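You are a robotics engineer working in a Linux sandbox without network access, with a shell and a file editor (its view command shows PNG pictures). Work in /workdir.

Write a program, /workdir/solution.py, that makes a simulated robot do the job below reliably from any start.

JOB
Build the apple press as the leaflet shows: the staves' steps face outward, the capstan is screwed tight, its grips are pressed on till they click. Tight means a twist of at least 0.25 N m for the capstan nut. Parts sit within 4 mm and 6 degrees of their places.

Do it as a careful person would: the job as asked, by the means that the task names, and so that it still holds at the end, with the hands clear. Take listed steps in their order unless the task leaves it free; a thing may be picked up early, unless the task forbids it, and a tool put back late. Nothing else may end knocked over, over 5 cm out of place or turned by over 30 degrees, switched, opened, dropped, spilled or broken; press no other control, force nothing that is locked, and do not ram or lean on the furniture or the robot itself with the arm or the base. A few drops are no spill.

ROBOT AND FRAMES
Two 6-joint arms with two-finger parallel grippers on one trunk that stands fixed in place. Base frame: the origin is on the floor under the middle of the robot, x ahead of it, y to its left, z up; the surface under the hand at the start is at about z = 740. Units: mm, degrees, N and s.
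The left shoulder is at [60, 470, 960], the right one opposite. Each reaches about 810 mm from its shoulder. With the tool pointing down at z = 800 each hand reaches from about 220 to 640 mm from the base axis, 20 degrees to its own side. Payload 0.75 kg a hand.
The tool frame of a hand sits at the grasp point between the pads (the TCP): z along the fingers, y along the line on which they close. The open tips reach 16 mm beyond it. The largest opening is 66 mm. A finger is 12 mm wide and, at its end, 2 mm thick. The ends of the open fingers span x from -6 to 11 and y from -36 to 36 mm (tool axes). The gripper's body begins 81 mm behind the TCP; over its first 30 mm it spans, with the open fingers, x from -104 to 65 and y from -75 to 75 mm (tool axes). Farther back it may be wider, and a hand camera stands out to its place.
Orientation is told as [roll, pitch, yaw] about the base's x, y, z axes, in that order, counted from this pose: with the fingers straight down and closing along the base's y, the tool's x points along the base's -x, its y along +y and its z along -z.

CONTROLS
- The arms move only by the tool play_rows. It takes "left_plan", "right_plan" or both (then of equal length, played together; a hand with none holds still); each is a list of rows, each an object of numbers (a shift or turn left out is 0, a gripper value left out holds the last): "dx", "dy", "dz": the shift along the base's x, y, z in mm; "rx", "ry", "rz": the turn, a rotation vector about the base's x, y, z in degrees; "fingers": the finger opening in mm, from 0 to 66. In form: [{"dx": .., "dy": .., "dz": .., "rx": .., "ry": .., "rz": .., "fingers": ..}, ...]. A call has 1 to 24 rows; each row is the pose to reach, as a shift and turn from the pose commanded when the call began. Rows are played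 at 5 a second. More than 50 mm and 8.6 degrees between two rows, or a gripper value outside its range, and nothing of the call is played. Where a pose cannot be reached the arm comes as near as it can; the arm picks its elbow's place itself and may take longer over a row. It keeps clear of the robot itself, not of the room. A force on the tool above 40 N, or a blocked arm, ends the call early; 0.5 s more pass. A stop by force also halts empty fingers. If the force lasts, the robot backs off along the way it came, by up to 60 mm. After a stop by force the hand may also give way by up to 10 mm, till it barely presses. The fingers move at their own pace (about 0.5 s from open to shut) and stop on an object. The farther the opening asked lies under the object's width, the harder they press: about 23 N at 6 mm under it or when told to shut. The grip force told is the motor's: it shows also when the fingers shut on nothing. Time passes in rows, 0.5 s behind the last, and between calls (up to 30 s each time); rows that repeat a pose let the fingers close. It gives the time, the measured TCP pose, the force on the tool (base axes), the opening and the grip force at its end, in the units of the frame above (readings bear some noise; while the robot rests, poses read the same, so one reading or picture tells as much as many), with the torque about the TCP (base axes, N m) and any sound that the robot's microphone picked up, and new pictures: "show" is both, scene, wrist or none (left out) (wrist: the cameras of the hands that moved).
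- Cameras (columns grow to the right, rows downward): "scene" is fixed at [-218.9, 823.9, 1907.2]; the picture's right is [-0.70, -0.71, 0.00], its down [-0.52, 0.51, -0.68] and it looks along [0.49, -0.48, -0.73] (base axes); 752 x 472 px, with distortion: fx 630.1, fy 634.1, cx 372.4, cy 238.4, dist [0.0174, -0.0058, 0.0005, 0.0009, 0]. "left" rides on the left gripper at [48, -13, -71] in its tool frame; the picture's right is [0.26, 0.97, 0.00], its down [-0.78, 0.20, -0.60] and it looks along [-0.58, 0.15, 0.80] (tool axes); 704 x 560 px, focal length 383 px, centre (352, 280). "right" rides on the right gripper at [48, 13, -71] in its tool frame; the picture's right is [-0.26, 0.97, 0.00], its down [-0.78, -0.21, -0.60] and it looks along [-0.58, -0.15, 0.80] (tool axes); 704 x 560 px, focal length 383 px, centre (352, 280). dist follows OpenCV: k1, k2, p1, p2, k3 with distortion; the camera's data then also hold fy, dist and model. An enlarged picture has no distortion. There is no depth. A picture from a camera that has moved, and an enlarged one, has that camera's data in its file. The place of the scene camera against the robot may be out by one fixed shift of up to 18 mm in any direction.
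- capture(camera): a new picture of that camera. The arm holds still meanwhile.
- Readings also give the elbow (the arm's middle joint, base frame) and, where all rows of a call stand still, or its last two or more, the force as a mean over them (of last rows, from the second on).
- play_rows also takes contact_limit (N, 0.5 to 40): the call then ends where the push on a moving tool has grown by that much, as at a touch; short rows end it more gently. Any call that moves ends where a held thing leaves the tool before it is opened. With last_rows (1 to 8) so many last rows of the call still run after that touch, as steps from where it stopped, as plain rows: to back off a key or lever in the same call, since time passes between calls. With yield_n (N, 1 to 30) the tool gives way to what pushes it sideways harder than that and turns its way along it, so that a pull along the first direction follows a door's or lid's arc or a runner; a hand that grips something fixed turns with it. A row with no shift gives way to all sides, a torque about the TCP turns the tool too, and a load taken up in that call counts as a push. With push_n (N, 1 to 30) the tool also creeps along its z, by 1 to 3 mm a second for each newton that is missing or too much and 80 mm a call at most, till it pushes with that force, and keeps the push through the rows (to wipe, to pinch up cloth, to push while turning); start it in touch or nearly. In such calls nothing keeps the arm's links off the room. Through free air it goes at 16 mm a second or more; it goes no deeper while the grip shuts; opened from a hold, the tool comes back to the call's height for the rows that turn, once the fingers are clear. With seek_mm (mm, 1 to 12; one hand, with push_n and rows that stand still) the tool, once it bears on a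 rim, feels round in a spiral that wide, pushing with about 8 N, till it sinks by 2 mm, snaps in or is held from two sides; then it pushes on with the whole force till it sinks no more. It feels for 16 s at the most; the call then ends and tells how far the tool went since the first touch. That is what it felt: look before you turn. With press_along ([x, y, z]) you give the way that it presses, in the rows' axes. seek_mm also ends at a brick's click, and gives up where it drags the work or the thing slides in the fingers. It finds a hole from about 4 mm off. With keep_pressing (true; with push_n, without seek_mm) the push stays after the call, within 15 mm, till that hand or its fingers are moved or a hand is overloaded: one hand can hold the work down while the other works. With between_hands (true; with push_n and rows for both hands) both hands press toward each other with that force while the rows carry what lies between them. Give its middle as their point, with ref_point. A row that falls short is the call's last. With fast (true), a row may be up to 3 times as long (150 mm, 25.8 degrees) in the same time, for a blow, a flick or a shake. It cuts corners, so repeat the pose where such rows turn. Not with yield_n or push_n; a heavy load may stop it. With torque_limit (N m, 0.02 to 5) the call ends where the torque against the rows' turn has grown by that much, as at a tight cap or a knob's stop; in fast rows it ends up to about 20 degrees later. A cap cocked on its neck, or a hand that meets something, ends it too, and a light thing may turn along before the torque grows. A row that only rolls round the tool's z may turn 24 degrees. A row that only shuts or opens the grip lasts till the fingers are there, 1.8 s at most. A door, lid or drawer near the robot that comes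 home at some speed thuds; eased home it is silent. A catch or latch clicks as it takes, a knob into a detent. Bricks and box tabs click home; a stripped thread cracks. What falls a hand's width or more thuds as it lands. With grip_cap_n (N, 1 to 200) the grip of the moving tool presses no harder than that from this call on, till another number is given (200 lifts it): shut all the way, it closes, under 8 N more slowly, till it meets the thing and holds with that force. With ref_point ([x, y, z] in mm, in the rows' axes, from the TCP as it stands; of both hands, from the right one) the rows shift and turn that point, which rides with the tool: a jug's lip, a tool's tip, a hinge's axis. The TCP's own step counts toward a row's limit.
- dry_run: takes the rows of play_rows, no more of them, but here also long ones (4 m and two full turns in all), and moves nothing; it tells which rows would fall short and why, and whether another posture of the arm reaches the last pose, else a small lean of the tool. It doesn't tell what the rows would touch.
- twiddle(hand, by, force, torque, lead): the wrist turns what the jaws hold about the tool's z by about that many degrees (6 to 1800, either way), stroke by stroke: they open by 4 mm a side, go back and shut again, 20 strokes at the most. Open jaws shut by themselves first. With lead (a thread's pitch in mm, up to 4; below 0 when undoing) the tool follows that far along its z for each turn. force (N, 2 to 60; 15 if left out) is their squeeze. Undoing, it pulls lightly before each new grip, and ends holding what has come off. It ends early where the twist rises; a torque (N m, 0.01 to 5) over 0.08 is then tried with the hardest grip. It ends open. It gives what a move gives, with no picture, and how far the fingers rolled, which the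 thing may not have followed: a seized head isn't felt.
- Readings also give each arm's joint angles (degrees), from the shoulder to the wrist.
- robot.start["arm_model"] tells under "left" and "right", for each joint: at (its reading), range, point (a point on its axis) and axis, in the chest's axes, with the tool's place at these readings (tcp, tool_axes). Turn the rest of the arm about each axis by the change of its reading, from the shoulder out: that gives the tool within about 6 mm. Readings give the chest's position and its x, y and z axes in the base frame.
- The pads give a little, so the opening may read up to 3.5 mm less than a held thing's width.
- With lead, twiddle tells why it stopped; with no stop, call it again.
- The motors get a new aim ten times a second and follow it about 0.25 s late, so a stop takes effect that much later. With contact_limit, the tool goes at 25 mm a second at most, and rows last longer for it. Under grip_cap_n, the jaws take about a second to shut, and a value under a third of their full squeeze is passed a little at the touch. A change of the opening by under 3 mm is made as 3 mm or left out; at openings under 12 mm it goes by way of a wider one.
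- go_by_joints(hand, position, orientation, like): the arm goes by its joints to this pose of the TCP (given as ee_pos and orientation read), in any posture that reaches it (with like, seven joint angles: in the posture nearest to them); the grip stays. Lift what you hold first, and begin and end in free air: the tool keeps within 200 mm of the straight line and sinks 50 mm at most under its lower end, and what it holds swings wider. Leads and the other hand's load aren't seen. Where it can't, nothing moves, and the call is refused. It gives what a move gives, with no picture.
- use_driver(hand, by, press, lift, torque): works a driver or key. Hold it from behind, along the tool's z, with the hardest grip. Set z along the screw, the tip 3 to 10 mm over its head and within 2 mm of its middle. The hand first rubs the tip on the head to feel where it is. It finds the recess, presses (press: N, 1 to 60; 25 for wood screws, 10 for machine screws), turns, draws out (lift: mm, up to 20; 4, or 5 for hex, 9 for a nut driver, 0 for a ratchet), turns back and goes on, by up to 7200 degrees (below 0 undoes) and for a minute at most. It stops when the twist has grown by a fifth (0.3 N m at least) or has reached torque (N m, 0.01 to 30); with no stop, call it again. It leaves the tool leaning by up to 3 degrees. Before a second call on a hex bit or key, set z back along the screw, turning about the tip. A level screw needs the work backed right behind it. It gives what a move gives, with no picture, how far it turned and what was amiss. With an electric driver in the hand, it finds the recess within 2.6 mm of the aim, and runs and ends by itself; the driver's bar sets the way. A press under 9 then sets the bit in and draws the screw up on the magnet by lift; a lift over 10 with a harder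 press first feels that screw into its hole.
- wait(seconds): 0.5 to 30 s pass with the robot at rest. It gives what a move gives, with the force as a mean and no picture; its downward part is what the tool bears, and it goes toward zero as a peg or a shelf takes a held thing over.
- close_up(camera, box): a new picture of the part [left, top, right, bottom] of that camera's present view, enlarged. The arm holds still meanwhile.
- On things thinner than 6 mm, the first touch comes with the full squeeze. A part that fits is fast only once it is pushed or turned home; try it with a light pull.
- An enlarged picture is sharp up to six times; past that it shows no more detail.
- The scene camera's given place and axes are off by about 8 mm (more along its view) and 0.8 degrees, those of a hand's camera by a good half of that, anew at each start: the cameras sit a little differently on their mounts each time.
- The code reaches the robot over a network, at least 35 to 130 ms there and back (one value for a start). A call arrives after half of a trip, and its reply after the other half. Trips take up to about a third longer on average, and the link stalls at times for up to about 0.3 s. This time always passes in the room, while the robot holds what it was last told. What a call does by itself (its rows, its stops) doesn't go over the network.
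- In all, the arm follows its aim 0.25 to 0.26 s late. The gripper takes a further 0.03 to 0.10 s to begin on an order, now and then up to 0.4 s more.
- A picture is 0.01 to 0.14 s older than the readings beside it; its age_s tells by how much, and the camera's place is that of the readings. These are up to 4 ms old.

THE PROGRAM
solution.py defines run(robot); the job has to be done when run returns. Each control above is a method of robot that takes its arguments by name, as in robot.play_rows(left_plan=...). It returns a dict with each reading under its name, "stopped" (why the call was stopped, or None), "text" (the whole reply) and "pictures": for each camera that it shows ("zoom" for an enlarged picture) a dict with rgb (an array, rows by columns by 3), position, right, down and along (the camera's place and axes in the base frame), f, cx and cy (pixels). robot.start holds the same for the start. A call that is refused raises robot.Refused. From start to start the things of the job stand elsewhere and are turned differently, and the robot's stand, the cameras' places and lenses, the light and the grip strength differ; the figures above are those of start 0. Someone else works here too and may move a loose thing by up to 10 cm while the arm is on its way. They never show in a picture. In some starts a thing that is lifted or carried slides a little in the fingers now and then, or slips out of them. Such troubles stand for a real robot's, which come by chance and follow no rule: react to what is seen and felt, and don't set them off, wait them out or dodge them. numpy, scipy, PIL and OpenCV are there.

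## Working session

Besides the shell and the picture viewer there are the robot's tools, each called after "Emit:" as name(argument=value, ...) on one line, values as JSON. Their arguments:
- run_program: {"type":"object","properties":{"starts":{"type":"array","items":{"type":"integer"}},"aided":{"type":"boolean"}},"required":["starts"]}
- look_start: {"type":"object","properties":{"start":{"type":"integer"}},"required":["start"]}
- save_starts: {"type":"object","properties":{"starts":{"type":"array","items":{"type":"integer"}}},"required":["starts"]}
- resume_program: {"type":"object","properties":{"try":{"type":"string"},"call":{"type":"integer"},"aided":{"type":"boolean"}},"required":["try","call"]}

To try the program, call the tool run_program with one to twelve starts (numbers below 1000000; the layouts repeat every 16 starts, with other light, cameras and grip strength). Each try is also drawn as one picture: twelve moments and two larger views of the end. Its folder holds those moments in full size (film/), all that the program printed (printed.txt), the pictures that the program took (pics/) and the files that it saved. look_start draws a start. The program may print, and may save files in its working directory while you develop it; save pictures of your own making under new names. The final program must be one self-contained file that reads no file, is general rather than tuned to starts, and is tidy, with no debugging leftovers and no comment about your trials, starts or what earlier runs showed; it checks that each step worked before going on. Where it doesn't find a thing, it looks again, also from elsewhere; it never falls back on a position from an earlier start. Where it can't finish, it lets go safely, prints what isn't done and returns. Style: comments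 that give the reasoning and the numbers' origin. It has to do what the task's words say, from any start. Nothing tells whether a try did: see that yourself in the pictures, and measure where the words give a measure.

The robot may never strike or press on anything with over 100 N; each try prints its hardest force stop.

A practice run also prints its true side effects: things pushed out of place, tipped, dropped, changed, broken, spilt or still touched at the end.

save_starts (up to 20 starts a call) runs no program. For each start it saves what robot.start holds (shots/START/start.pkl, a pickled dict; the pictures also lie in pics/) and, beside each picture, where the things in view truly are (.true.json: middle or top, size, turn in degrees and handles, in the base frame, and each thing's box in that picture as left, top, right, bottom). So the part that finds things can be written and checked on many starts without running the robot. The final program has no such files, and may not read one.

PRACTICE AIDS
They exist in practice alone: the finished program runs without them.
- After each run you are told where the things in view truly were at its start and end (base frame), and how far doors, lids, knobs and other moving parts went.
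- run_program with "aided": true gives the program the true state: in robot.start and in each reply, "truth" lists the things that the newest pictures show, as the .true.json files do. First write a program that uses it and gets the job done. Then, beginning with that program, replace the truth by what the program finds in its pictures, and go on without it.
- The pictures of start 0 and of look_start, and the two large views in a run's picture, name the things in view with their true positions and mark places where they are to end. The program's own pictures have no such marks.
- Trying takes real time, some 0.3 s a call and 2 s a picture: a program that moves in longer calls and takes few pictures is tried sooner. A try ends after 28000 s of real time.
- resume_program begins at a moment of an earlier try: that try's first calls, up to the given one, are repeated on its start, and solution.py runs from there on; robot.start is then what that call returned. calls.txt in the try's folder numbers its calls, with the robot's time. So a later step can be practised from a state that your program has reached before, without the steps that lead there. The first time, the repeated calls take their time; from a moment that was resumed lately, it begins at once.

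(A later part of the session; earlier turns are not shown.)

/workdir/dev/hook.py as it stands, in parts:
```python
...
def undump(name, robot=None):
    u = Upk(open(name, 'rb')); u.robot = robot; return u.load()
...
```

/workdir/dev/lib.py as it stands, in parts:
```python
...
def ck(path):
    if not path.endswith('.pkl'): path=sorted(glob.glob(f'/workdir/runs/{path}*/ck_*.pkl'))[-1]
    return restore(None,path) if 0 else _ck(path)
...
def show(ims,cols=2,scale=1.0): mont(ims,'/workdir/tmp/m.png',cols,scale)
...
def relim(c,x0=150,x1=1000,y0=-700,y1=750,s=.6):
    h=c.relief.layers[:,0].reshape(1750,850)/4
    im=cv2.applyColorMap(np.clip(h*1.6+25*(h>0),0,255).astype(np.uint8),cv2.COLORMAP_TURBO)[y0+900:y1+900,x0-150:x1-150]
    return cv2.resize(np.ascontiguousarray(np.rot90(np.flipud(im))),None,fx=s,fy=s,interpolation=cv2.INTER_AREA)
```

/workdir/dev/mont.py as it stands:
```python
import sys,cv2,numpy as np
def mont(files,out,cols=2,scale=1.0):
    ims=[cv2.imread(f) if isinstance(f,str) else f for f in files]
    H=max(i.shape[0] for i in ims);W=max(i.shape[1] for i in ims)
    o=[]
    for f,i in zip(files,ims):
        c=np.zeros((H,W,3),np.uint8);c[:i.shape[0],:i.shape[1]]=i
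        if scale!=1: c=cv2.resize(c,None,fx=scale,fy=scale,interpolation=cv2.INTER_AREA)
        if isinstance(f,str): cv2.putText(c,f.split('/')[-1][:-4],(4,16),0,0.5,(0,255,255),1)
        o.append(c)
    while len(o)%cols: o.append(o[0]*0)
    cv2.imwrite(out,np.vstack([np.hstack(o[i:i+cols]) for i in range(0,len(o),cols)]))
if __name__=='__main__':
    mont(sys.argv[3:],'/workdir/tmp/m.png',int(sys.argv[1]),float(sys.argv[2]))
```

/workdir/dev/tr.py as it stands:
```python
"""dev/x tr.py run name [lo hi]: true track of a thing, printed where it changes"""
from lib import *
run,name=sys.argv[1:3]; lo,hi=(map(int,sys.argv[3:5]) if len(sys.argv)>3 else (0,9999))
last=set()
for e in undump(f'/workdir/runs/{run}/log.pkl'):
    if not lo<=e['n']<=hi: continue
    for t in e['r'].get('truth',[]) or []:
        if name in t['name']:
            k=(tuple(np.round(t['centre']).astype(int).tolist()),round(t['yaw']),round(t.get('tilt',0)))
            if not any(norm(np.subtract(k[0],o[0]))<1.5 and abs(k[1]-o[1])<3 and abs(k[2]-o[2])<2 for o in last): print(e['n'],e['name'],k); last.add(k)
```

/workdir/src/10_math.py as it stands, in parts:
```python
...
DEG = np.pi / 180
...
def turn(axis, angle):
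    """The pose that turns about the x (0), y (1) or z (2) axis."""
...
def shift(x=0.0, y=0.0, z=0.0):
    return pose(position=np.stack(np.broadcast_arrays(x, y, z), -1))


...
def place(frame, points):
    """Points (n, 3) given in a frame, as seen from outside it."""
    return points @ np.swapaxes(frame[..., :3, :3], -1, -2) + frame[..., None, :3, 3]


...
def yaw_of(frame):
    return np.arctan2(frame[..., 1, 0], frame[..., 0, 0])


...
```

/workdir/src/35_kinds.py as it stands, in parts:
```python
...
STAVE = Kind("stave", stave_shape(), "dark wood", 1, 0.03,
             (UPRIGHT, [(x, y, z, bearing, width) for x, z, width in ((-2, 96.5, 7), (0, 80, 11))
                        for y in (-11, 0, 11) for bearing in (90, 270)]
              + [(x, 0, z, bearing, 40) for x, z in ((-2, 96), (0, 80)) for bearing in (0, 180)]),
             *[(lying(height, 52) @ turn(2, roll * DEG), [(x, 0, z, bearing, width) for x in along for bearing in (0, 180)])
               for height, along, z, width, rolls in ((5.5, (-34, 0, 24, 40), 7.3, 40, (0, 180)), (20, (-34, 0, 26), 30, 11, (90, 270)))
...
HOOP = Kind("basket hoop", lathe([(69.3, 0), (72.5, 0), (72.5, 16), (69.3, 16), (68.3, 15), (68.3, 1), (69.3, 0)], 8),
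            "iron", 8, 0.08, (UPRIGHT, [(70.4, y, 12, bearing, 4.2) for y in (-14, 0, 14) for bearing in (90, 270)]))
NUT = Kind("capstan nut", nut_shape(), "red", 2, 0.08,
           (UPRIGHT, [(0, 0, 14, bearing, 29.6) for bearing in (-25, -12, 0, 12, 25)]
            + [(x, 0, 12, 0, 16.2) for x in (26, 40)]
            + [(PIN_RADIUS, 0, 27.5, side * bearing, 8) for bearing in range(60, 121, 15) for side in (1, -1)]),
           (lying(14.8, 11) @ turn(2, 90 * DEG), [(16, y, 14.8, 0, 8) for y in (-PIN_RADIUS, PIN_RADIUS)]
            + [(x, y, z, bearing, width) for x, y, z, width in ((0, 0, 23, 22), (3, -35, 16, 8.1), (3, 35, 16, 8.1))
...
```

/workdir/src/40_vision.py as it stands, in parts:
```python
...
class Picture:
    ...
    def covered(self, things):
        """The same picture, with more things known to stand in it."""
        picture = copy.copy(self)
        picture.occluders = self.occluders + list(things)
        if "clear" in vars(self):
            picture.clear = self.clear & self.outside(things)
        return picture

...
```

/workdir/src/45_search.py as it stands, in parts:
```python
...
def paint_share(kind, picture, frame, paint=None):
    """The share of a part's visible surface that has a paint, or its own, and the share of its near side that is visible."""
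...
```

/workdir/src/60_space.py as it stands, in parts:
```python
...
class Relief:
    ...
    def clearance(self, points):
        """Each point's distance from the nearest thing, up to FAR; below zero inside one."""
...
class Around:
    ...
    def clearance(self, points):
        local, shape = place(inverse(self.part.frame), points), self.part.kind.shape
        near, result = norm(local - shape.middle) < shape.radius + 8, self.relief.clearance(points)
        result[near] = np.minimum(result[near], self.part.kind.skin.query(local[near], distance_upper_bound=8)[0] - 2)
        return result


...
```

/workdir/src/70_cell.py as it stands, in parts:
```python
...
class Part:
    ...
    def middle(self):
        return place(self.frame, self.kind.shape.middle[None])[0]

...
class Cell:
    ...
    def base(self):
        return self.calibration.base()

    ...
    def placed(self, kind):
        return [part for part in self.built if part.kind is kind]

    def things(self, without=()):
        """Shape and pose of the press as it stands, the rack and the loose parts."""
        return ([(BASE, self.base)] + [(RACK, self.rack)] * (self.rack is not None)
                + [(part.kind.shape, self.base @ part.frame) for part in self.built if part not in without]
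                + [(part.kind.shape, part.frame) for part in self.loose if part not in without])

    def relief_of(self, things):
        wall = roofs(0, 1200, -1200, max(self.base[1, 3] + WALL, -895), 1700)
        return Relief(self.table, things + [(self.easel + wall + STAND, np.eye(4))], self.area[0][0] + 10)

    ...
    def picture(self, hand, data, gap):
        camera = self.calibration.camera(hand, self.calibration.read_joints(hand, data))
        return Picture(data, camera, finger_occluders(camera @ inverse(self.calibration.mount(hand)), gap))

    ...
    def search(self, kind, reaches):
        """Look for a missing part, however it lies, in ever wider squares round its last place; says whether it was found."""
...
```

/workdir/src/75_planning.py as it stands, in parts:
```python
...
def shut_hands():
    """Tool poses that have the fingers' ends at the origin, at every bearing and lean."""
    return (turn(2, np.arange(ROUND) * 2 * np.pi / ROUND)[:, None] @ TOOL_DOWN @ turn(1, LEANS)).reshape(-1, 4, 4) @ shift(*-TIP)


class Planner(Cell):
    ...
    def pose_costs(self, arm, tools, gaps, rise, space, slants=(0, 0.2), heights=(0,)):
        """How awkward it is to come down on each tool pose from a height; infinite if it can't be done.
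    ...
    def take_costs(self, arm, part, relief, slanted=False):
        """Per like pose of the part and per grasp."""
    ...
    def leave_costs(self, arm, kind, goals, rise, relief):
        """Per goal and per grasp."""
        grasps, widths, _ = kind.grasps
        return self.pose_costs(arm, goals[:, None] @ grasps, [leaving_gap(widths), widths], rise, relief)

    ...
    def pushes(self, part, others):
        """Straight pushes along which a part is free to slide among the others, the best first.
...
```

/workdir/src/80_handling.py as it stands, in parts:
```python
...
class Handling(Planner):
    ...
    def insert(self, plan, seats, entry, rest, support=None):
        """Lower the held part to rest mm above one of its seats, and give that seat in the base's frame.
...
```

View /workdir/tmp/m.png

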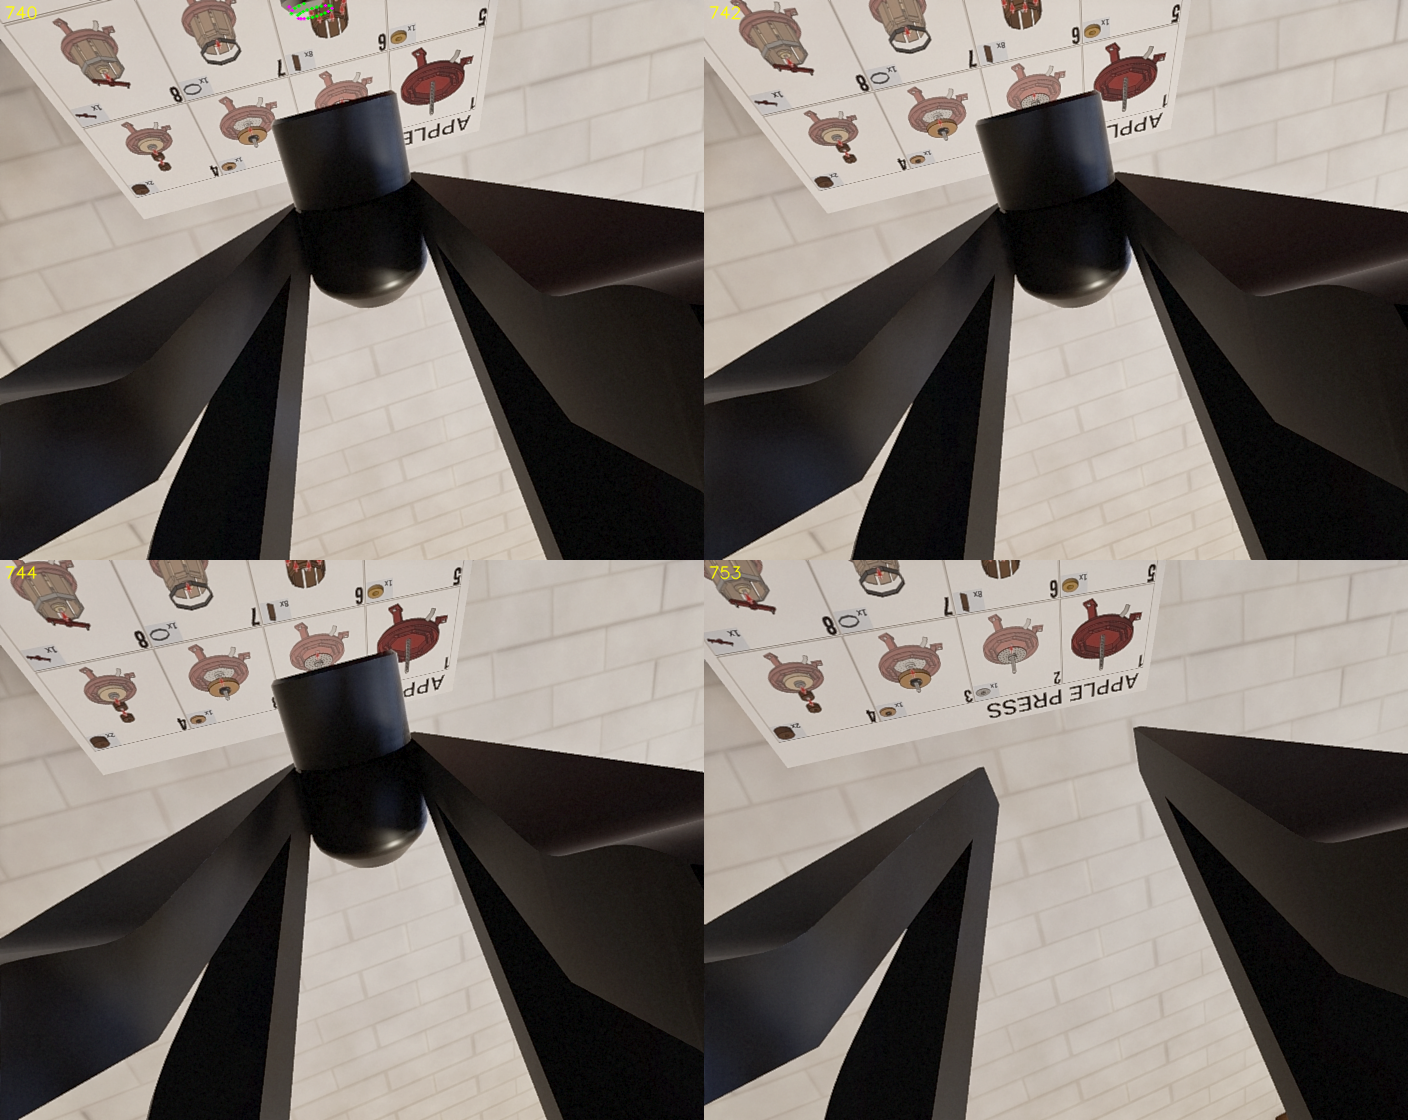

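```bash
cd /workdir; cat > /tmp/e.py <<'E'
import glob,re
rows=[]
for f in sorted(glob.glob('/workdir/runs/0[34]*/printed.txt')):
    L=open(f).read().split('\n')
    for i,l in enumerate(L):
        m=re.search(r'plan capstan grip (\w+) final (\S+) w (\d+).*lean (\d+)/(\d+)',l)
        if m:
            fits=[];down=None;end=''
            for k in L[i+1:i+60]:
                if k.startswith('==') or 'plan ' in k: break
                mm=re.search(r'fit refit capstan nut (\S+)/(\d+) \[(.*?)\]',k)
                if mm: fits.append('%s/%s(%s)'%(mm[1],mm[2],' '.join(mm[3].split())))
                if 'down' in k: end+=' down'
                if k.startswith('Trying'): end+=' '+k[-40:]
            rows.append((int(m[5]),f.split('/')[-2],m[1],m[3],m[4],len(fits),fits[:2],end))
for r in sorted(rows): print(*r)
E
python3 /tmp/e.py | cut -c1-190; sed -n 1,79p src/45_search.py
```

```text
18 042_start55 left 25 18 1 ['0.80/236(0.5 -0.2 -0.3)']  down
47 042_start61 right 25 40 0 []  the capstan grip aren't where they were.
48 038_start40 right 25 40 1 ['0.70/72(-1. 0.6 -0.4)']  down
48 038_start45 right 25 39 4 ['0.73/77(0.6 0. -0.7)', '0.70/82(0.6 0.3 -0.5)']  down
48 038_start45 right 25 40 0 []   commanded pose is now the measured one.
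48 040_start53 right 25 40 2 ['0.80/154(0.9 1.2 0.3)', '0.79/160(0.8 0.7 -0.2)']  down
48 042_start54 right 25 40 1 ['0.73/82(0.4 0.5 0.1)']  down
48 044_start70 right 25 40 1 ['0.79/71(0.1 -0.1 -0.6)']  down
48 044_start77 right 25 40 0 []  the capstan grip aren't where they were.
49 040_start57 left 25 40 1 ['0.77/85(-0.2 -0.2 -0.6)']  down
57 038_start44 right 25 29 6 ['0.74/257(0.3 0.6 -3.3)', '0.78/275(0.6 0.2 -0.1)']  down
57 038_start45 right 25 30 1 ['0.66/281(-0.1 -0.1 -0.2)']  down
58 038_start44 right 25 30 1 ['0.82/67(-0.4 -0.3 -0.6)']  down
58 040_start48 right 25 30 1 ['0.81/208(0.4 0.1 -0.8)']  down
58 040_start56 right 25 30 1 ['0.77/52(-0.9 0.1 -0.6)']  down
58 040_start57 left 25 30 1 ['0.75/274(0.4 0.2 0.5)']  down
58 040_start60 right 25 30 1 ['0.75/276(-1. -0.3 -1.4)']  down
58 044_start64 right 25 30 1 ['0.75/55(-0.3 0.1 -1.4)']  down
58 044_start72 right 25 30 1 ['0.74/68(-0.3 0.4 0.)']  down
58 044_start77 right 25 30 1 ['0.80/63(-0. 0.4 0.3)']  down
67 038_start43 right 25 20 4 ['0.76/247(-0.5 1.5 -1.7)', '0.74/252(0.1 0. 0.2)']  down
68 038_start38 right 25 20 2 ['0.77/45(-0.5 -0.6 -3.6)', '0.79/66(0.2 0.6 -0.)']  down
68 040_start48 left 25 20 1 ['0.79/157(-0.3 -1.4 0.7)']  down
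68 040_start53 left 25 20 1 ['0.76/172(-1.9 -1.4 0.5)']  down
68 042_start50 right 25 20 1 ['0.78/247(-0.6 0.1 -1.3)']  down
68 044_start64 left 25 20 1 ['0.81/58(0.4 0.5 0.9)']  down
69 038_start43 left 25 20 1 ['0.71/187(1.1 -1.7 2.5)']  down
70 038_start42 left 25 18 1 ['0.74/42(1. -0.5 0.4)']  down
77 040_start59 right 25 10 1 ['0.78/124(-0.7 1.9 -2.5)']  down
78 038_start42 right 25 10 1 ['0.71/201(-1.2 0.2 -1.1)']  down
78 040_start51 right 25 10 1 ['0.76/39(-0.7 -0.2 0.)']  down
78 040_start60 left 25 10 1 ['0.71/38(0.6 0.1 1.5)']  down
78 042_start50 left 25 10 2 ['0.84/117(0.9 -0.3 1.9)', '0.84/107(0.3 -0.1 -0.2)']  down
78 042_start62 left 25 10 1 ['0.78/118(-0.6 -0.4 -0.7)']  down
78 044_start67 right 25 10 1 ['0.80/42(-0.6 0.4 0.2)']  down
78 044_start79 right 25 10 3 ['0.60/41(0.7 -2.7 7.1)', '0.56/40(0.8 -4. 4.8)']  down
80 031_start0 left 25 8 0 [] 
80 031_start0 left 25 8 1 ['0.73/54(0.3 0.2 0.6)']  down
80 031_start0 right 25 8 1 ['0.73/200(0.6 -1.2 -1.4)']  down
80 035_start1 right 25 8 1 ['0.77/158(0. 0.2 0.4)']  down
88 038_start38 right 25 0 1 ['0.73/74(0.4 0.2 3.1)']  down
88 038_start40 right 25 0 1 ['0.71/55(0.7 0. 0.6)']  down
88 040_start51 right 25 0 1 ['0.73/167(-0.3 1.8 -1.1)']  down
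88 040_start56 right 25 0 1 ['0.82/55(0.5 0. 1.1)']  down
88 042_start54 right 25 0 2 ['0.80/28(-0.3 -0.3 -0.4)', '0.89/33(-0. -0.5 -0.3)']  down
88 042_start55 right 25 0 1 ['0.89/33(-0.1 0.2 -0.5)']  down
88 042_start62 right 25 0 1 ['0.79/39(0.4 -0.2 1.)']  down
88 044_start67 right 25 0 1 ['0.78/170(1. 0.6 0.3)']  down
88 044_start70 right 25 0 1 ['0.73/112(0.6 0.4 -0.5)']  down
88 044_start72 right 25 0 1 ['0.85/98(0.4 -0.1 0.6)']  down
88 044_start77 right 25 0 1 ['0.85/47(0.1 -0. 0.4)']  down
98 042_start61 right 25 10 1 ['0.86/31(-0.2 -0.1 0.1)']  down


# ---------------------------------------------------------------- finding things by their paint

CLEAR_LEAD = 10.0  # in edge samples: a wrong flip of a stave leads by 3 at most in a picture, the right one by about 18


def level_grid(low, high, height, step=MAP_STEP):
    x, y = np.meshgrid(np.arange(low[0], high[0], step), np.arange(low[1], high[1], step), indexing="ij")
    return np.stack([x, y, np.full(x.shape, height)], -1)


def paint_map(pictures, paint, grid):
    """Per picture and point of a grid, whether it has the paint there, and how good its view is."""
    painted, view = np.zeros((2, len(pictures)) + grid.shape[:2], np.float32)
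    for k, picture in enumerate(pictures):
        pixels, rays = picture.project(grid), picture.eye - grid
        view[k] = sample(picture.clear, pixels) * unit(rays)[..., 2] ** 2 * (400 / norm(rays)) ** 2
        painted[k] = picture.image.painted(paint, pixels)
    return painted, view


def paint_share(kind, picture, frame, paint=None):
    """The share of a part's visible surface that has a paint, or its own, and the share of its near side that is visible."""
    points = place(frame, kind.points)
    eye = picture.eye
    facing = dot(kind.normals @ frame[:3, :3].T, unit(eye - points))
    points, facing = points[facing > 0.2], facing[facing > 0.2]
    seen = picture.sees(points)
    if not seen.any():
        return 0.0, 0.0
    painted = picture.image.painted(paint or kind.paint, picture.project(points[seen])[None])[0]
    return np.average(painted, weights=facing[seen]), facing[seen].sum() / facing.sum()


def candidates(kind, pictures, low, high, relief, count):
    """The poses on the table, likeliest first, at which the pictures show a patch of a kind's paint and outline."""
    found, table = [], relief.table
    for level, patterns in kind.footprints:
        grid = level_grid(low, high, table + level)
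        painted, view = paint_map(pictures, kind.paint, grid)
        evidence = (((2 * painted - 1) * view).sum(0) - 0.02) / (view.sum(0) + 0.05)  # what no picture shows counts against
        scores = np.array([cv2.filter2D(evidence, -1, pattern, borderType=cv2.BORDER_CONSTANT) for _, pattern in patterns])
        best = scores.max(0) * (relief.height(grid) < table + 200)  # the leaflet has pictures of the parts
        for _ in range(count):
            cell = np.unravel_index(best.argmax(), best.shape)
            found.append((best[cell], shift(*grid[cell][:2], table) @ patterns[scores[:, cell[0], cell[1]].argmax()][0]))
            best[norm(grid - grid[cell]) < max(0.5 * kind.shape.radius, 20)] = 0
    return [frame for score, frame in sorted(found, key=lambda item: -item[0]) if score > 0.4]


def resting_doubt(kind, frame, sideways, yaw):
    """The doubt of a part at rest; an upright round one has no yaw to find."""
    spins, tilt = kind.sides == ROUND and abs(frame[2, 2]) > 0.9, 0.4 if kind.is_level(frame) else 2.0
    return respread(spread(sideways, sideways, 1.5, tilt, tilt, 0.1 if spins else yaw), frame)


def reversed_pose(kind, frame):
    """The same place with the part turned end for end about the vertical."""
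    middle = place(frame, kind.shape.middle[None])[0]
    return shift(*middle) @ turn(2, np.pi) @ shift(*-middle) @ frame


def measure(kind, pictures, frame, sideways, yaw, visible=0.4):
    """A resting part's fit in the picture that shows it best, or None if it isn't there.

    It is tried both ways round where that matters. True parts find over half of their
    edges, chance matches about a third.
    """
    middle = place(frame, kind.shape.middle[None])[0]
    views = [(paint_share(kind, picture, frame)[1], picture) for picture in pictures]
    views = sorted((view for view in views if view[0] > visible), key=lambda view: norm(view[1].eye - middle) / view[0] ** 2)
    guesses = [frame] if kind.sides > 1 and abs(frame[2, 2]) > 0.9 else [frame, reversed_pose(kind, frame)]
    for _, picture in views[:3]:
        fits = [fit_shape(kind.shape, [picture], guess, resting_doubt(kind, guess, sideways, yaw)) for guess in guesses]
        fit = fits[-1] if fits[-1].surplus > fits[0].surplus + CLEAR_LEAD else fits[0]
        if fit.share > 0.47 and paint_share(kind, picture, fit.frame)[0] > 0.45:
            return fit
    return None
```

```bash
cd /workdir; grep -v "^     fit\|^     found\|plaus" runs/044_start73/printed.txt | sed -n 1,60p | cut -c1-220; ls runs/044_start73/ck_* | head
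```

```text
== #0 t=0 cpu=1 look over the table (22)
    observe changed [('pressing board', [439.0, -136.0, 740.0]), ('strainer plate', [458.0, 12.0, 738.0]), ('basket hoop', [698.0, 499.0, 739.0]), ('capstan nut', [672.0, 81.0, 739.0]), ('spacer block', [395.0, 140.0, 73
checkpoint 65 
== #65 t=186 cpu=20 bring the parts within reach (21)
  #65 SHOVE capstan nut [672.  81. 756.] ('left', np.float64(10.8), array([-30., -72.]), 'stave')
  #65 SHOVE capstan grip [597.  57. 753.] ('left', np.float64(6.2), array([-30., -72.]), 'stave')
  #65 plan stave left final 2.4 w 11 at [488. 487. 746.] lean 40/40
    #75 taken gap 9.8
  #77 INJECTED DROP carry [613. 251. 855.]
Trying to bring the parts within reach: injected drop.
checkpoint 78 trouble
== #79 t=238 cpu=26 bring the parts within reach (21)
  #79 SHOVE capstan nut [672.  81. 756.] ('left', np.float64(10.5), array([-30., -72.]), 'stave')
  #79 SHOVE capstan grip [597.  57. 753.] ('left', np.float64(5.8), array([-30., -72.]), 'stave')
  #79 plan stave left final 2.2 w 11 at [442. 487. 746.] lean 40/40
    #89 taken gap 9.8
    #109 down [ 0.5  0.5 -0.3] gap 9.8
  #111 SEARCH capstan grip (110, 220) [549.  -6. 752.]
  #124 SEARCHED True [549.3   0.6 749.3] [-1.    0.    0.04] cpu 36
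  #124 SHOVE capstan nut [672.  81. 756.] ('left', np.float64(9.5), array([-55., -55.]), 'stave')
  #124 plan stave left final 3.2 w 7 at [443. 488. 746.] lean 50/50
    #137 taken gap 5.8
    #157 down [3.8 2.6 6.9] gap 5.7
  #159 SEARCH capstan nut (110, 220) [617.  26. 739.]
  #172 SEARCHED True [636.8  51.4 737.5] [-0. -0.  1.] cpu 44
  #172 SHOVE capstan nut [637.  51. 755.] None
Trying to bring the parts within reach: no hand can get at the capstan nut.
checkpoint 172 trouble
== #172 t=512 cpu=46 bring the parts within reach (21)
  #172 SHOVE capstan nut [637.  51. 755.] None
Trying to bring the parts within reach: no hand can get at the capstan nut.
checkpoint 172 trouble
== #172 t=512 cpu=48 bring the parts within reach (21)
  #172 SHOVE capstan nut [637.  51. 755.] None
Trying to bring the parts within reach: no hand can get at the capstan nut.
checkpoint 172 trouble
== #172 t=512 cpu=50 bring the parts within reach (21)
  #172 SHOVE capstan nut [637.  51. 755.] None
Trying to bring the parts within reach: no hand can get at the capstan nut.
checkpoint 172 trouble
== #172 t=512 cpu=53 bring the parts within reach (21)
  #172 SHOVE capstan nut [637.  51. 755.] None
Trying to bring the parts within reach: no hand can get at the capstan nut.
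checkpoint 172 trouble
== #172 t=512 cpu=55 bring the parts within reach (21)
  #172 SHOVE capstan nut [637.  51. 755.] None
Trying to bring the parts within reach: no hand can get at the capstan nut.
checkpoint 172 trouble
== #172 t=512 cpu=57 bring the parts within reach (21)
  #172 SHOVE capstan nut [637.  51. 755.] None
Trying to bring the parts within reach: no hand can get at the capstan nut.
checkpoint 172 trouble
== #172 t=512 cpu=59 bring the parts within reach (21)
checkpoint 172 
== #172 t=512 cpu=59 put the strainer plate on the spindle (20)
  #172 plan strainer plate left final 1.5 w 28 at [458.  12. 738.] lean 40/40
    #189 taken gap 28.2
    #202 down [ 1.7 -0.2 20.9] gap 28.2
     refit False [0. 0. 0.] yaw -90.0 [0. 0.]
     refit False [0. 0. 0.] yaw -90.0 [0. 0.]
runs/044_start73/ck_0065.pkl
runs/044_start73/ck_0078.pkl
runs/044_start73/ck_0172.pkl
runs/044_start73/ck_0209.pkl
runs/044_start73/ck_0279.pkl
runs/044_start73/ck_0342.pkl
runs/044_start73/ck_0411.pkl
runs/044_start73/ck_0461.pkl
runs/044_start73/ck_0485.pkl
runs/044_start73/ck_0511.pkl
```

```bash
cd /workdir; cat > /tmp/e.py <<'E'
from lib import *
rows={}
for run in ['044_start64','044_start67','044_start72','044_start77','040_start48','040_start53','040_start59','042_start50','042_start62','040_start51']:
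    txt=open(f'/workdir/runs/{run}/printed.txt').read().split('\n')
    for i,l in enumerate(txt):
        if l.startswith('checkpoint') and 'trouble' not in l and txt[i-1].startswith('     refit True'):
            n=int(l.split()[1])
            try: c=undump(f'/workdir/runs/{run}/ck_{n:04d}.pkl')
            except Exception as e: continue
            step=[t for t in txt[:i] if t.startswith('==')][-1]
            part=c.built[-1]
            if 'screw' in step: part=c.placed(NUT)[0]
            elif 'centre' in step: part=c.placed(HOOP)[0]
            p=c.picture(*c.shots[-1]).covered(c.things([part]))
            s=paint_share(part.kind,p,c.base@part.frame)
            rows.setdefault(part.kind.name,[]).append('%.2f(%s)'%(s[0],txt[i-2].split('[')[0].split()[-1]))
for k,v in rows.items(): print(k,' '.join(sorted(v)[:16]))
E
dev/x /tmp/e.py
```

```text
strainer plate 0.72(0.79/130) 0.79(0.75/138) 0.82(0.72/141) 0.84(0.75/139) 0.85(0.73/148) 0.86(0.73/138) 0.87(0.76/144) 0.87(0.79/127) 0.94(0.75/142) 0.95(0.74/153)
pressing board 0.78(0.81/212) 0.85(0.88/201) 0.87(0.82/230) 0.90(0.74/221) 0.91(0.78/236) 0.92(0.78/219) 0.93(0.74/218) 0.96(0.87/54) 0.97(0.87/48) 1.00(0.91/30)
spacer block 0.90(0.85/176) 0.93(0.90/52) 0.95(0.69/97) 0.96(0.71/166) 0.96(0.73/168) 0.96(0.76/137) 0.96(0.76/162) 0.96(0.76/53) 0.97(0.72/91) 0.97(0.76/120) 0.97(0.76/148) 0.97(0.78/151) 0.98(0.63/149) 0.98(0.67/146) 0.98(0.69/149) 0.98(0.71/153)
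thrust collar 0.86(0.89/76) 0.87(0.87/70) 0.88(0.87/90) 0.90(0.88/62) 0.90(0.88/82) 0.93(0.79/103) 0.94(0.74/103) 0.96(0.77/101) 0.96(0.84/89)
stave 0.48(0.91/88) 0.70(0.86/89) 0.73(0.83/96) 0.79(0.94/135) 0.83(0.84/92) 0.84(0.82/134) 0.84(0.82/167) 0.85(0.84/96) 0.86(0.89/133) 0.87(0.91/95) 0.87(0.95/70) 0.88(0.94/82) 0.89(0.87/164) 0.90(0.84/123) 0.91(0.82/171) 0.93(0.91/95)
basket hoop 0.69(0.89/166) 0.72(0.68/366) 0.74(0.80/252) 0.74(0.82/109) 0.75(0.84/142) 0.75(0.93/157) 0.77(0.76/332) 0.78(0.68/378) 0.78(0.68/387) 0.78(0.69/421) 0.78(0.73/402) 0.78(0.86/99) 0.79(0.65/382) 0.79(0.75/369) 0.80(0.69/343) 0.81(0.68/373)
capstan nut 0.37(0.80/72) 0.44(0.80/115) 0.55(0.81/190) 0.80(0.81/291) 0.82(0.64/127) 0.85(0.65/127) 0.86(0.77/206) 0.86(0.80/200) 0.86(0.80/218) 0.87(0.77/262) 0.87(0.78/278) 0.88(0.77/270) 0.89(0.72/239) 0.89(0.77/302) 0.89(0.83/293) 0.90(0.78/152)
capstan grip 0.36(0.95/58) 0.42(0.88/45) 0.42(0.90/47) 0.45(0.98/53) 0.47(0.94/53) 0.49(0.96/60) 0.50(0.96/52) 0.50(0.96/54) 0.50(0.97/52) 0.51(0.96/75) 0.52(0.89/46) 0.68(0.95/50) 0.73(0.90/76) 0.74(0.89/89) 0.77(0.93/87) 0.78(0.95/69)
```

```bash
cd /workdir; cat > /tmp/e.py <<'E'
from lib import *
c=ck('/workdir/runs/044_start73/ck_0172.pkl')
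for p in c.loose: print(p.kind.name,p.middle.round(),round(yaw_of(p.frame)/DEG),p.frame[2,:3].round(2))
nut=[p for p in c.loose if p.kind is NUT][0]
others=c.relief_of(c.things([nut]))
P=c.pushes(nut,others)
for cost,f,l in P: print(round(cost,1),f[:3,3].round(),round(yaw_of(f)/DEG),l)
for arm in c.arms.values(): print(arm.hand,c.take_costs(arm,nut,c.relief).min(),c.take_costs(arm,nut,c.relief,True).min())
print(c.base[:3,3])
show([relim(c,350,850,-250,450,1.3)],1)
E
dev/x /tmp/e.py; python3 - <<'E'
import pickle,sys
sys.path.insert(0,'/workdir/dev')
E
dev/x tr.py 044_start73 stave 130 175 | head -40
```

```text
stave [488. 407. 798.] 180 [-0. -0.  1.]
stave [442. 407. 798.] 180 [-0. -0.  1.]
stave [396. 487. 798.] 180 [-0. -0.  1.]
stave [396. 407. 798.] 180 [-0. -0.  1.]
stave [350. 488. 798.] 180 [-0. -0.  1.]
stave [350. 408. 798.] 180 [-0. -0.  1.]
pressing board [ 439. -136.  754.] 0 [-0.  0.  1.]
strainer plate [458.  12. 745.] 0 [-0.  0.  1.]
basket hoop [698. 499. 747.] 37 [-0. -0.  1.]
spacer block [395. 140. 752.] 0 [-0. -0.  1.]
spacer block [ 639. -331.  753.] 0 [ 0. -0.  1.]
thrust collar [ 335. -173.  744.] 0 [0. 0. 1.]
capstan grip [ 653. -217.  752.] 144 [-1.   -0.    0.04]
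capstan grip [567.  -8. 750.] -25 [-1.    0.    0.04]
stave [443. 489. 799.] 180 [0. 0. 1.]
capstan nut [637.  51. 755.] 113 [-0. -0.  1.]
4.5 [649.  63. 737.] -135 35
5.0 [648.  79. 737.] -113 70
5.3 [648.  79. 737.] -113 35
7.2 [637. 121. 737.] -90 70
7.5 [637. 121. 737.] -90 110
8.2 [637. 121. 737.] -90 35
8.9 [609. 119. 737.] -67 110
17.7 [609. 119. 737.] -67 35
18.2 [609. 119. 737.] -67 70
inf [620.  51. 737.] 0 35
inf [620.  51. 737.] 0 70
inf [623.  46. 737.] 23 35
inf [623.  46. 737.] 23 70
inf [625.  40. 737.] 45 35
inf [625.  40. 737.] 45 70
inf [625.  40. 737.] 45 110
inf [587. 101. 737.] -45 35
inf [587. 101. 737.] -45 70
inf [587. 101. 737.] -45 110
inf [606.  64. 737.] -23 35
inf [606.  64. 737.] -23 70
left inf inf
right inf inf
[537.86 197.17 792.03]
130 play_rows ((346, 490, 798), -90, 0)
130 play_rows ((346, 410, 798), -90, 0)
130 play_rows ((392, 490, 798), -90, 0)
130 play_rows ((392, 410, 798), -90, 0)
130 play_rows ((439, 491, 798), -90, 0)
130 play_rows ((438, 410, 798), -90, 0)
130 play_rows ((548, 232, 809), -73, 104)
130 play_rows ((484, 410, 798), -90, 0)
136 play_rows ((440, 492, 833), -90, 0)
138 play_rows ((620, 488, 926), -73, 23)
139 play_rows ((710, 173, 849), -47, 5)
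140 play_rows ((705, 119, 842), -45, 0)
142 play_rows ((707, 117, 796), -45, 0)
143 play_rows ((652, 65, 795), -45, 1)
144 play_rows ((659, 70, 795), -44, 1)
145 play_rows ((660, 69, 838), -44, 1)
146 play_rows ((701, 356, 936), -39, 15)
147 play_rows ((502, 484, 837), -79, 11)
148 play_rows ((443, 491, 822), -89, 4)
150 play_rows ((438, 491, 817), -90, 2)
152 play_rows ((439, 492, 808), -90, 1)
153 play_rows ((438, 490, 807), -90, 1)
157 play_rows ((440, 491, 799), -90, 2)
158 play_rows ((437, 491, 799), -90, 1)
```

View /workdir/tmp/m.png

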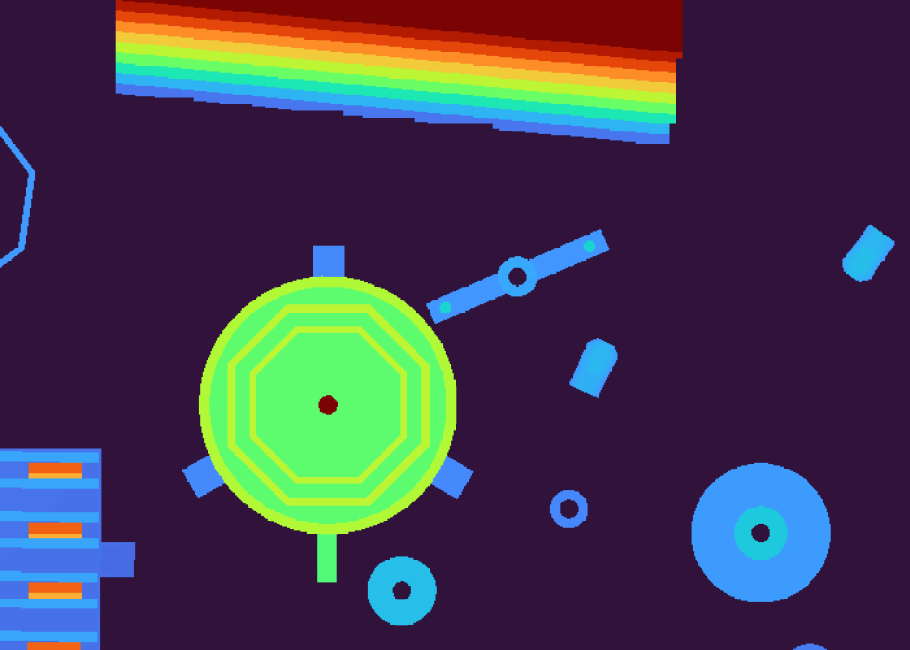

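```bash
cd /workdir; cat > /tmp/e.py <<'E'
from lib import *
c=ck('/workdir/runs/044_start73/ck_0172.pkl')
nut=[p for p in c.loose if p.kind is NUT][0]
others=c.relief_of(c.things([nut]))
P=c.pushes(nut,others)
staves=[o for o in c.loose if o.kind is STAVE]
for (cost,frame,length),arm,back in product(P[:6],c.arms.values(),(14,26)):
    start, travel = frame @ shift(-back, 0, 4), shift(*(length + back - 6) * frame[:3, 0])
    tools = start @ shift(z=3) @ shut_hands()
    a=c.pose_costs(arm, tools, [0], 40, c.relief); b=c.pose_costs(arm, travel @ tools, [0], 40, others)
    goals = (start @ shift(y=np.array([-12, 0, 12]))[:, None] @ turn(2, np.array([0, np.pi]))).reshape(-1, 4, 4)
    cl=np.minimum(c.relief.clearance(place(goals, STAVE.points)),others.clearance(place(travel @ goals, STAVE.points))).min(1)
    l1=c.leave_costs(arm, STAVE, goals, 50, c.relief); l2=c.leave_costs(arm, STAVE, travel @ goals, 50, others)
    take=np.min([c.take_costs(arm,s,c.relief).min(0) for s in staves],0)
    print(round(yaw_of(frame)/DEG),length,arm.hand,back,'hand',(a<99).sum(),(b<99).sum(),'cl',cl.round(1),(l1<99).sum(1),(l2<99).sum(1),((l1+l2)<99).sum(1),((l1+l2+take)<99).sum(1))
E
dev/x /tmp/e.py; cat src/60_space.py | sed -n 1,120p
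```

```text
-135 35 left 14 hand 0 0 cl [1.4 1.4 1.4 1.4 1.4 1.4] [10 11 12 12 13 13] [33 33 25 25 21 21] [10 11 12 12 13 13] [10 11 12 12 13 13]
-135 35 left 26 hand 0 0 cl [1.4 1.4 1.4 1.4 1.4 1.4] [ 9  9 11 11 12 12] [33 33 25 25 21 21] [ 9  9 11 11 12 12] [ 9  9 11 11 12 12]
-135 35 right 14 hand 0 0 cl [1.4 1.4 1.4 1.4 1.4 1.4] [0 0 0 0 0 0] [1 0 2 0 2 1] [0 0 0 0 0 0] [0 0 0 0 0 0]
-135 35 right 26 hand 0 0 cl [1.4 1.4 1.4 1.4 1.4 1.4] [0 0 0 0 0 0] [1 0 2 0 2 1] [0 0 0 0 0 0] [0 0 0 0 0 0]
-113 70 left 14 hand 0 0 cl [-14.1 -14.1   1.4   1.4   1.4   1.4] [34 34 30 30 24 24] [59 59 56 56 50 49] [23 23 20 20 15 14] [23 23 20 20 15 14]
-113 70 left 26 hand 0 0 cl [1.4 1.4 1.4 1.4 1.4 1.4] [20 23 23 24 21 21] [59 59 56 56 50 49] [13 16 13 14 12 11] [13 16 13 14 12 11]
-113 70 right 14 hand 0 0 cl [-14.1 -14.1   1.4   1.4   1.4   1.4] [0 0 0 0 0 0] [18 18 16 16  2  4] [0 0 0 0 0 0] [0 0 0 0 0 0]
-113 70 right 26 hand 0 0 cl [1.4 1.4 1.4 1.4 1.4 1.4] [0 0 0 0 0 0] [18 18 16 16  2  4] [0 0 0 0 0 0] [0 0 0 0 0 0]
-113 35 left 14 hand 0 0 cl [-14.1 -14.1   1.4   1.4   1.4   1.4] [34 34 30 30 24 24] [42 42 34 34 31 31] [31 31 24 24 20 20] [31 31 24 24 20 20]
-113 35 left 26 hand 0 0 cl [1.4 1.4 1.4 1.4 1.4 1.4] [20 23 23 24 21 21] [42 42 34 34 31 31] [18 21 17 18 17 17] [18 21 17 18 17 17]
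-113 35 right 14 hand 0 0 cl [-14.1 -14.1   1.4   1.4   1.4   1.4] [0 0 0 0 0 0] [0 0 0 0 0 0] [0 0 0 0 0 0] [0 0 0 0 0 0]
-113 35 right 26 hand 0 0 cl [1.4 1.4 1.4 1.4 1.4 1.4] [0 0 0 0 0 0] [0 0 0 0 0 0] [0 0 0 0 0 0] [0 0 0 0 0 0]
-90 70 left 14 hand 0 0 cl [-66.6 -66.6 -66.6 -66.6   1.4   1.4] [17 15 14 14 22 22] [55 54 43 43 39 39] [0 0 0 0 1 1] [0 0 0 0 1 1]
-90 70 left 26 hand 0 0 cl [-66.6 -66.6 -66.6 -66.6   1.4   1.4] [32 29 20 17 26 25] [55 54 43 43 39 39] [0 0 0 0 1 1] [0 0 0 0 1 1]
-90 70 right 14 hand 0 0 cl [-66.6 -66.6 -66.6 -66.6   1.4   1.4] [0 0 0 0 0 0] [0 0 0 0 0 0] [0 0 0 0 0 0] [0 0 0 0 0 0]
-90 70 right 26 hand 0 0 cl [-66.6 -66.6 -66.6 -66.6   1.4   1.4] [0 0 0 0 0 0] [0 0 0 0 0 0] [0 0 0 0 0 0] [0 0 0 0 0 0]
-90 110 left 14 hand 0 0 cl [-66.6 -66.6 -66.6 -66.6   1.4   1.4] [17 15 14 14 22 22] [16 14  4  2  0  0] [0 0 0 0 0 0] [0 0 0 0 0 0]
-90 110 left 26 hand 0 0 cl [-66.6 -66.6 -66.6 -66.6   1.4   1.4] [32 29 20 17 26 25] [16 14  4  2  0  0] [0 0 0 0 0 0] [0 0 0 0 0 0]
-90 110 right 14 hand 0 0 cl [-66.6 -66.6 -66.6 -66.6   1.4   1.4] [0 0 0 0 0 0] [0 0 0 0 0 0] [0 0 0 0 0 0] [0 0 0 0 0 0]
-90 110 right 26 hand 0 0 cl [-66.6 -66.6 -66.6 -66.6   1.4   1.4] [0 0 0 0 0 0] [0 0 0 0 0 0] [0 0 0 0 0 0] [0 0 0 0 0 0]
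-90 35 left 14 hand 0 0 cl [-66.6 -66.6 -66.6 -66.6   1.4   1.4] [17 15 14 14 22 22] [43 43 34 34 30 30] [2 1 3 3 8 8] [2 1 3 3 8 8]
-90 35 left 26 hand 0 0 cl [-66.6 -66.6 -66.6 -66.6   1.4   1.4] [32 29 20 17 26 25] [43 43 34 34 30 30] [2 1 3 3 8 8] [2 1 3 3 8 8]
-90 35 right 14 hand 0 0 cl [-66.6 -66.6 -66.6 -66.6   1.4   1.4] [0 0 0 0 0 0] [0 0 0 0 0 0] [0 0 0 0 0 0] [0 0 0 0 0 0]
-90 35 right 26 hand 0 0 cl [-66.6 -66.6 -66.6 -66.6   1.4   1.4] [0 0 0 0 0 0] [0 0 0 0 0 0] [0 0 0 0 0 0] [0 0 0 0 0 0]


# ---------------------------------------------------------------- free space

class Relief:
    """The height of everything on the table, on a 1 mm grid, and the same grown sideways by several reaches."""

    CORNER, SIZE = np.array([150, -900]), np.array([850, 1750])
    REACHES = np.array([0, 1, 2, 3, 4, 6, 8, 11, 15, 20, 25])
    FAR = 25.0

    def __init__(self, table, things, edge=0.0):
        self.table, self.edge = table, edge  # the table's height, and the x of its near edge
        top = np.zeros(self.SIZE[::-1], np.int16)  # in quarter millimetres
        faces = [place(frame, shape.faces[shape.normals @ frame[2, :3] > 0.01]) for shape, frame in things]
        for face in sorted(np.concatenate(faces), key=lambda face: face[:, 2].max()):
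            corners = np.round((face[:, :2] - self.CORNER) * 16).astype(np.int32)
            cv2.fillConvexPoly(top, corners, max(int(4 * (face[:, 2].max() - table)), 0), shift=4)
        layers = []
        for reach in range(self.REACHES[-1] + 1):
            if reach in self.REACHES:
                layers.append(top)
            top = cv2.dilate(top, cv2.getStructuringElement(cv2.MORPH_RECT if reach % 2 else cv2.MORPH_CROSS, (3, 3)))
        self.layers = cv2.merge(layers).reshape(-1, len(layers))

    def cells(self, points):
        index = np.clip(points[..., :2] - self.CORNER + 0.5, 0, self.SIZE - 1).astype(np.int32)
        return index[..., 1] * self.SIZE[0] + index[..., 0]

    def height(self, points, layer=0):
        return self.table + self.layers[self.cells(points), layer] / 4

    def clearance(self, points):
        """Each point's distance from the nearest thing, up to FAR; below zero inside one."""
        cells, level = self.cells(points), points[..., 2] - self.table
        near = level - self.layers[cells, -1] / 4 < self.FAR
        above = (level[near, None] - self.layers[cells[near]] / 4).astype(np.float32)
        beside = np.hypot(np.maximum(above[:, 1:], 0), (self.REACHES[:-1] + 0.5).astype(np.float32)).min(1)
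        result = np.full(level.shape, self.FAR)
        result[near] = np.minimum(np.minimum(above[:, 0], beside), self.FAR)
        return result

    def shows(self, eyes, points):
        """Whether the line from each point to its eye runs free."""
        heading = unit(eyes - points)[..., None, :]
        along = points[..., None, :] + heading * np.r_[8:60:5, 60:200:9][:, None]
        return (along[..., 2] > self.height(along)).all(-1)


class Around:
    """The room round a part, which a height map would fill in under it."""

    def __init__(self, relief, part):
        self.relief, self.part = relief, part

    def clearance(self, points):
        local, shape = place(inverse(self.part.frame), points), self.part.kind.shape
        near, result = norm(local - shape.middle) < shape.radius + 8, self.relief.clearance(points)
        result[near] = np.minimum(result[near], self.part.kind.skin.query(local[near], distance_upper_bound=8)[0] - 2)
        return result


class Body:
    """Points on an arm and what it carries, to try against a relief."""

    def __init__(self, arm):
        self.arm = arm
        self.fingers = np.concatenate([finger.surface(5.0)[0] + [0, side * 1e-3, 0] for finger, side in zip(FINGERS, (1, -1))])
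        self.palm = palm_shape(arm.hand).surface(11.0)[0]
        self.forearm = box(-28, 28, -32, 32, -200, 25).surface(22.0)[0]

    def room(self, relief, joints, gap):
        """At each posture, the fingers' clearance and that of the rest. The farther from the fingertips, the more room is kept."""
        gap = np.broadcast_to(gap, len(joints))
        if len(joints) > 300:  # in portions, to spare memory
            return np.hstack([self.room(relief, joints[k:k + 300], gap[k:k + 300]) for k in range(0, len(joints), 300)])
        _, _, wrist, _, tool = self.arm.geometry.links(joints)
        fingers = self.fingers + np.sign(self.fingers[:, 1:2]) * [0, 0.5, 0] * gap[:, None, None]
        near, far = ((relief.clearance(place(tool, points)) - 0.03 * np.maximum(-points[..., 2], 0)).min(-1)
                     for points in (fingers, self.palm))
        return near, np.minimum(far, relief.clearance(place(wrist, self.forearm)).min(-1) - 8)

    def clearance(self, relief, joints, gap, cargo=np.zeros((0, 3))):
        """The least clearance at each posture, with points that the hand carries; these have to stay over the table.

        The lowest 30 mm over the table count as taken, since a part may have been moved there unseen.
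        """
        points = place(self.arm.geometry.tool(joints), np.r_[cargo, [TIP]])
        inside = points[..., 0].mean(-1) - relief.edge + (0 if len(cargo) else np.inf)
        return np.min([*self.room(relief, joints, gap), relief.clearance(points).min(-1),
                       points[..., 2].min(-1) - relief.table - 30, inside], 0)

    def route(self, relief, goal, gap, cargo):
        """Corners of a free way in joint space. While none is found, the search gets finer and then the margin smaller."""
        for margin, count in ((16, 150 if len(cargo) else 60), (16, 250), (11, 250), (8, 250), (8, 250)):
            if corners := self.road(relief, np.array([self.arm.joints, goal]), gap, cargo, margin, count):
                return corners
        raise Trouble(f"the {self.arm.hand} arm finds no free way")

    def road(self, relief, ends, gap, cargo, margin, count):
        """The shortest way between two postures on a random road map, whose legs are tried only when used."""
        arm = self.arm
        stems = arm.geometry.joints(shift(z=np.arange(0, 221, 20))[:, None] @ arm.geometry.tool(ends))
        stems = np.where(arm.allows(stems)[..., None], stems, ends)
        tight = np.maximum.accumulate(self.clearance(relief, stems.reshape(-1, 6), gap, cargo).reshape(-1, 2)).ravel() - 1.5

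        def free(first, second, margin=margin):
            path = first + (second - first) * np.linspace(0, 1, int(arm.distance(first, second) / 12) + 3)[:, None]
            # Near an end that is itself in a tight place, and straight above it, the margin starts from what there is.
            needed = tight + 0.2 * np.maximum(arm.distance(path[:, None], stems.reshape(-1, 6)) - 10, 0)
            return (self.clearance(relief, path, gap, cargo) >= np.minimum(needed.min(1), margin)).all()

        if free(*ends):
            return [ends[1]]
        nodes = ends[0] + (ends[1] - ends[0]) * RANDOM.uniform(-0.1, 1.1, (count, 1)).clip(0, 1)
        # Most of the detours lift the hand and draw it in.
        nodes += RANDOM.normal([0, -12, 3, 0, -4, 0], [6, 9, 12, 9, 12, 9], (count, 6)) * RANDOM.uniform(0.3, 3.5, (count, 1)) * DEG
        nodes = np.r_[stems[1::2].reshape(-1, 6), nodes[self.clearance(relief, nodes, gap, cargo) > margin]]
        nodes = np.r_[ends, nodes[arm.allows(nodes)]]
        cost, tried = arm.distance(nodes[:, None], nodes) + 60, set()
```

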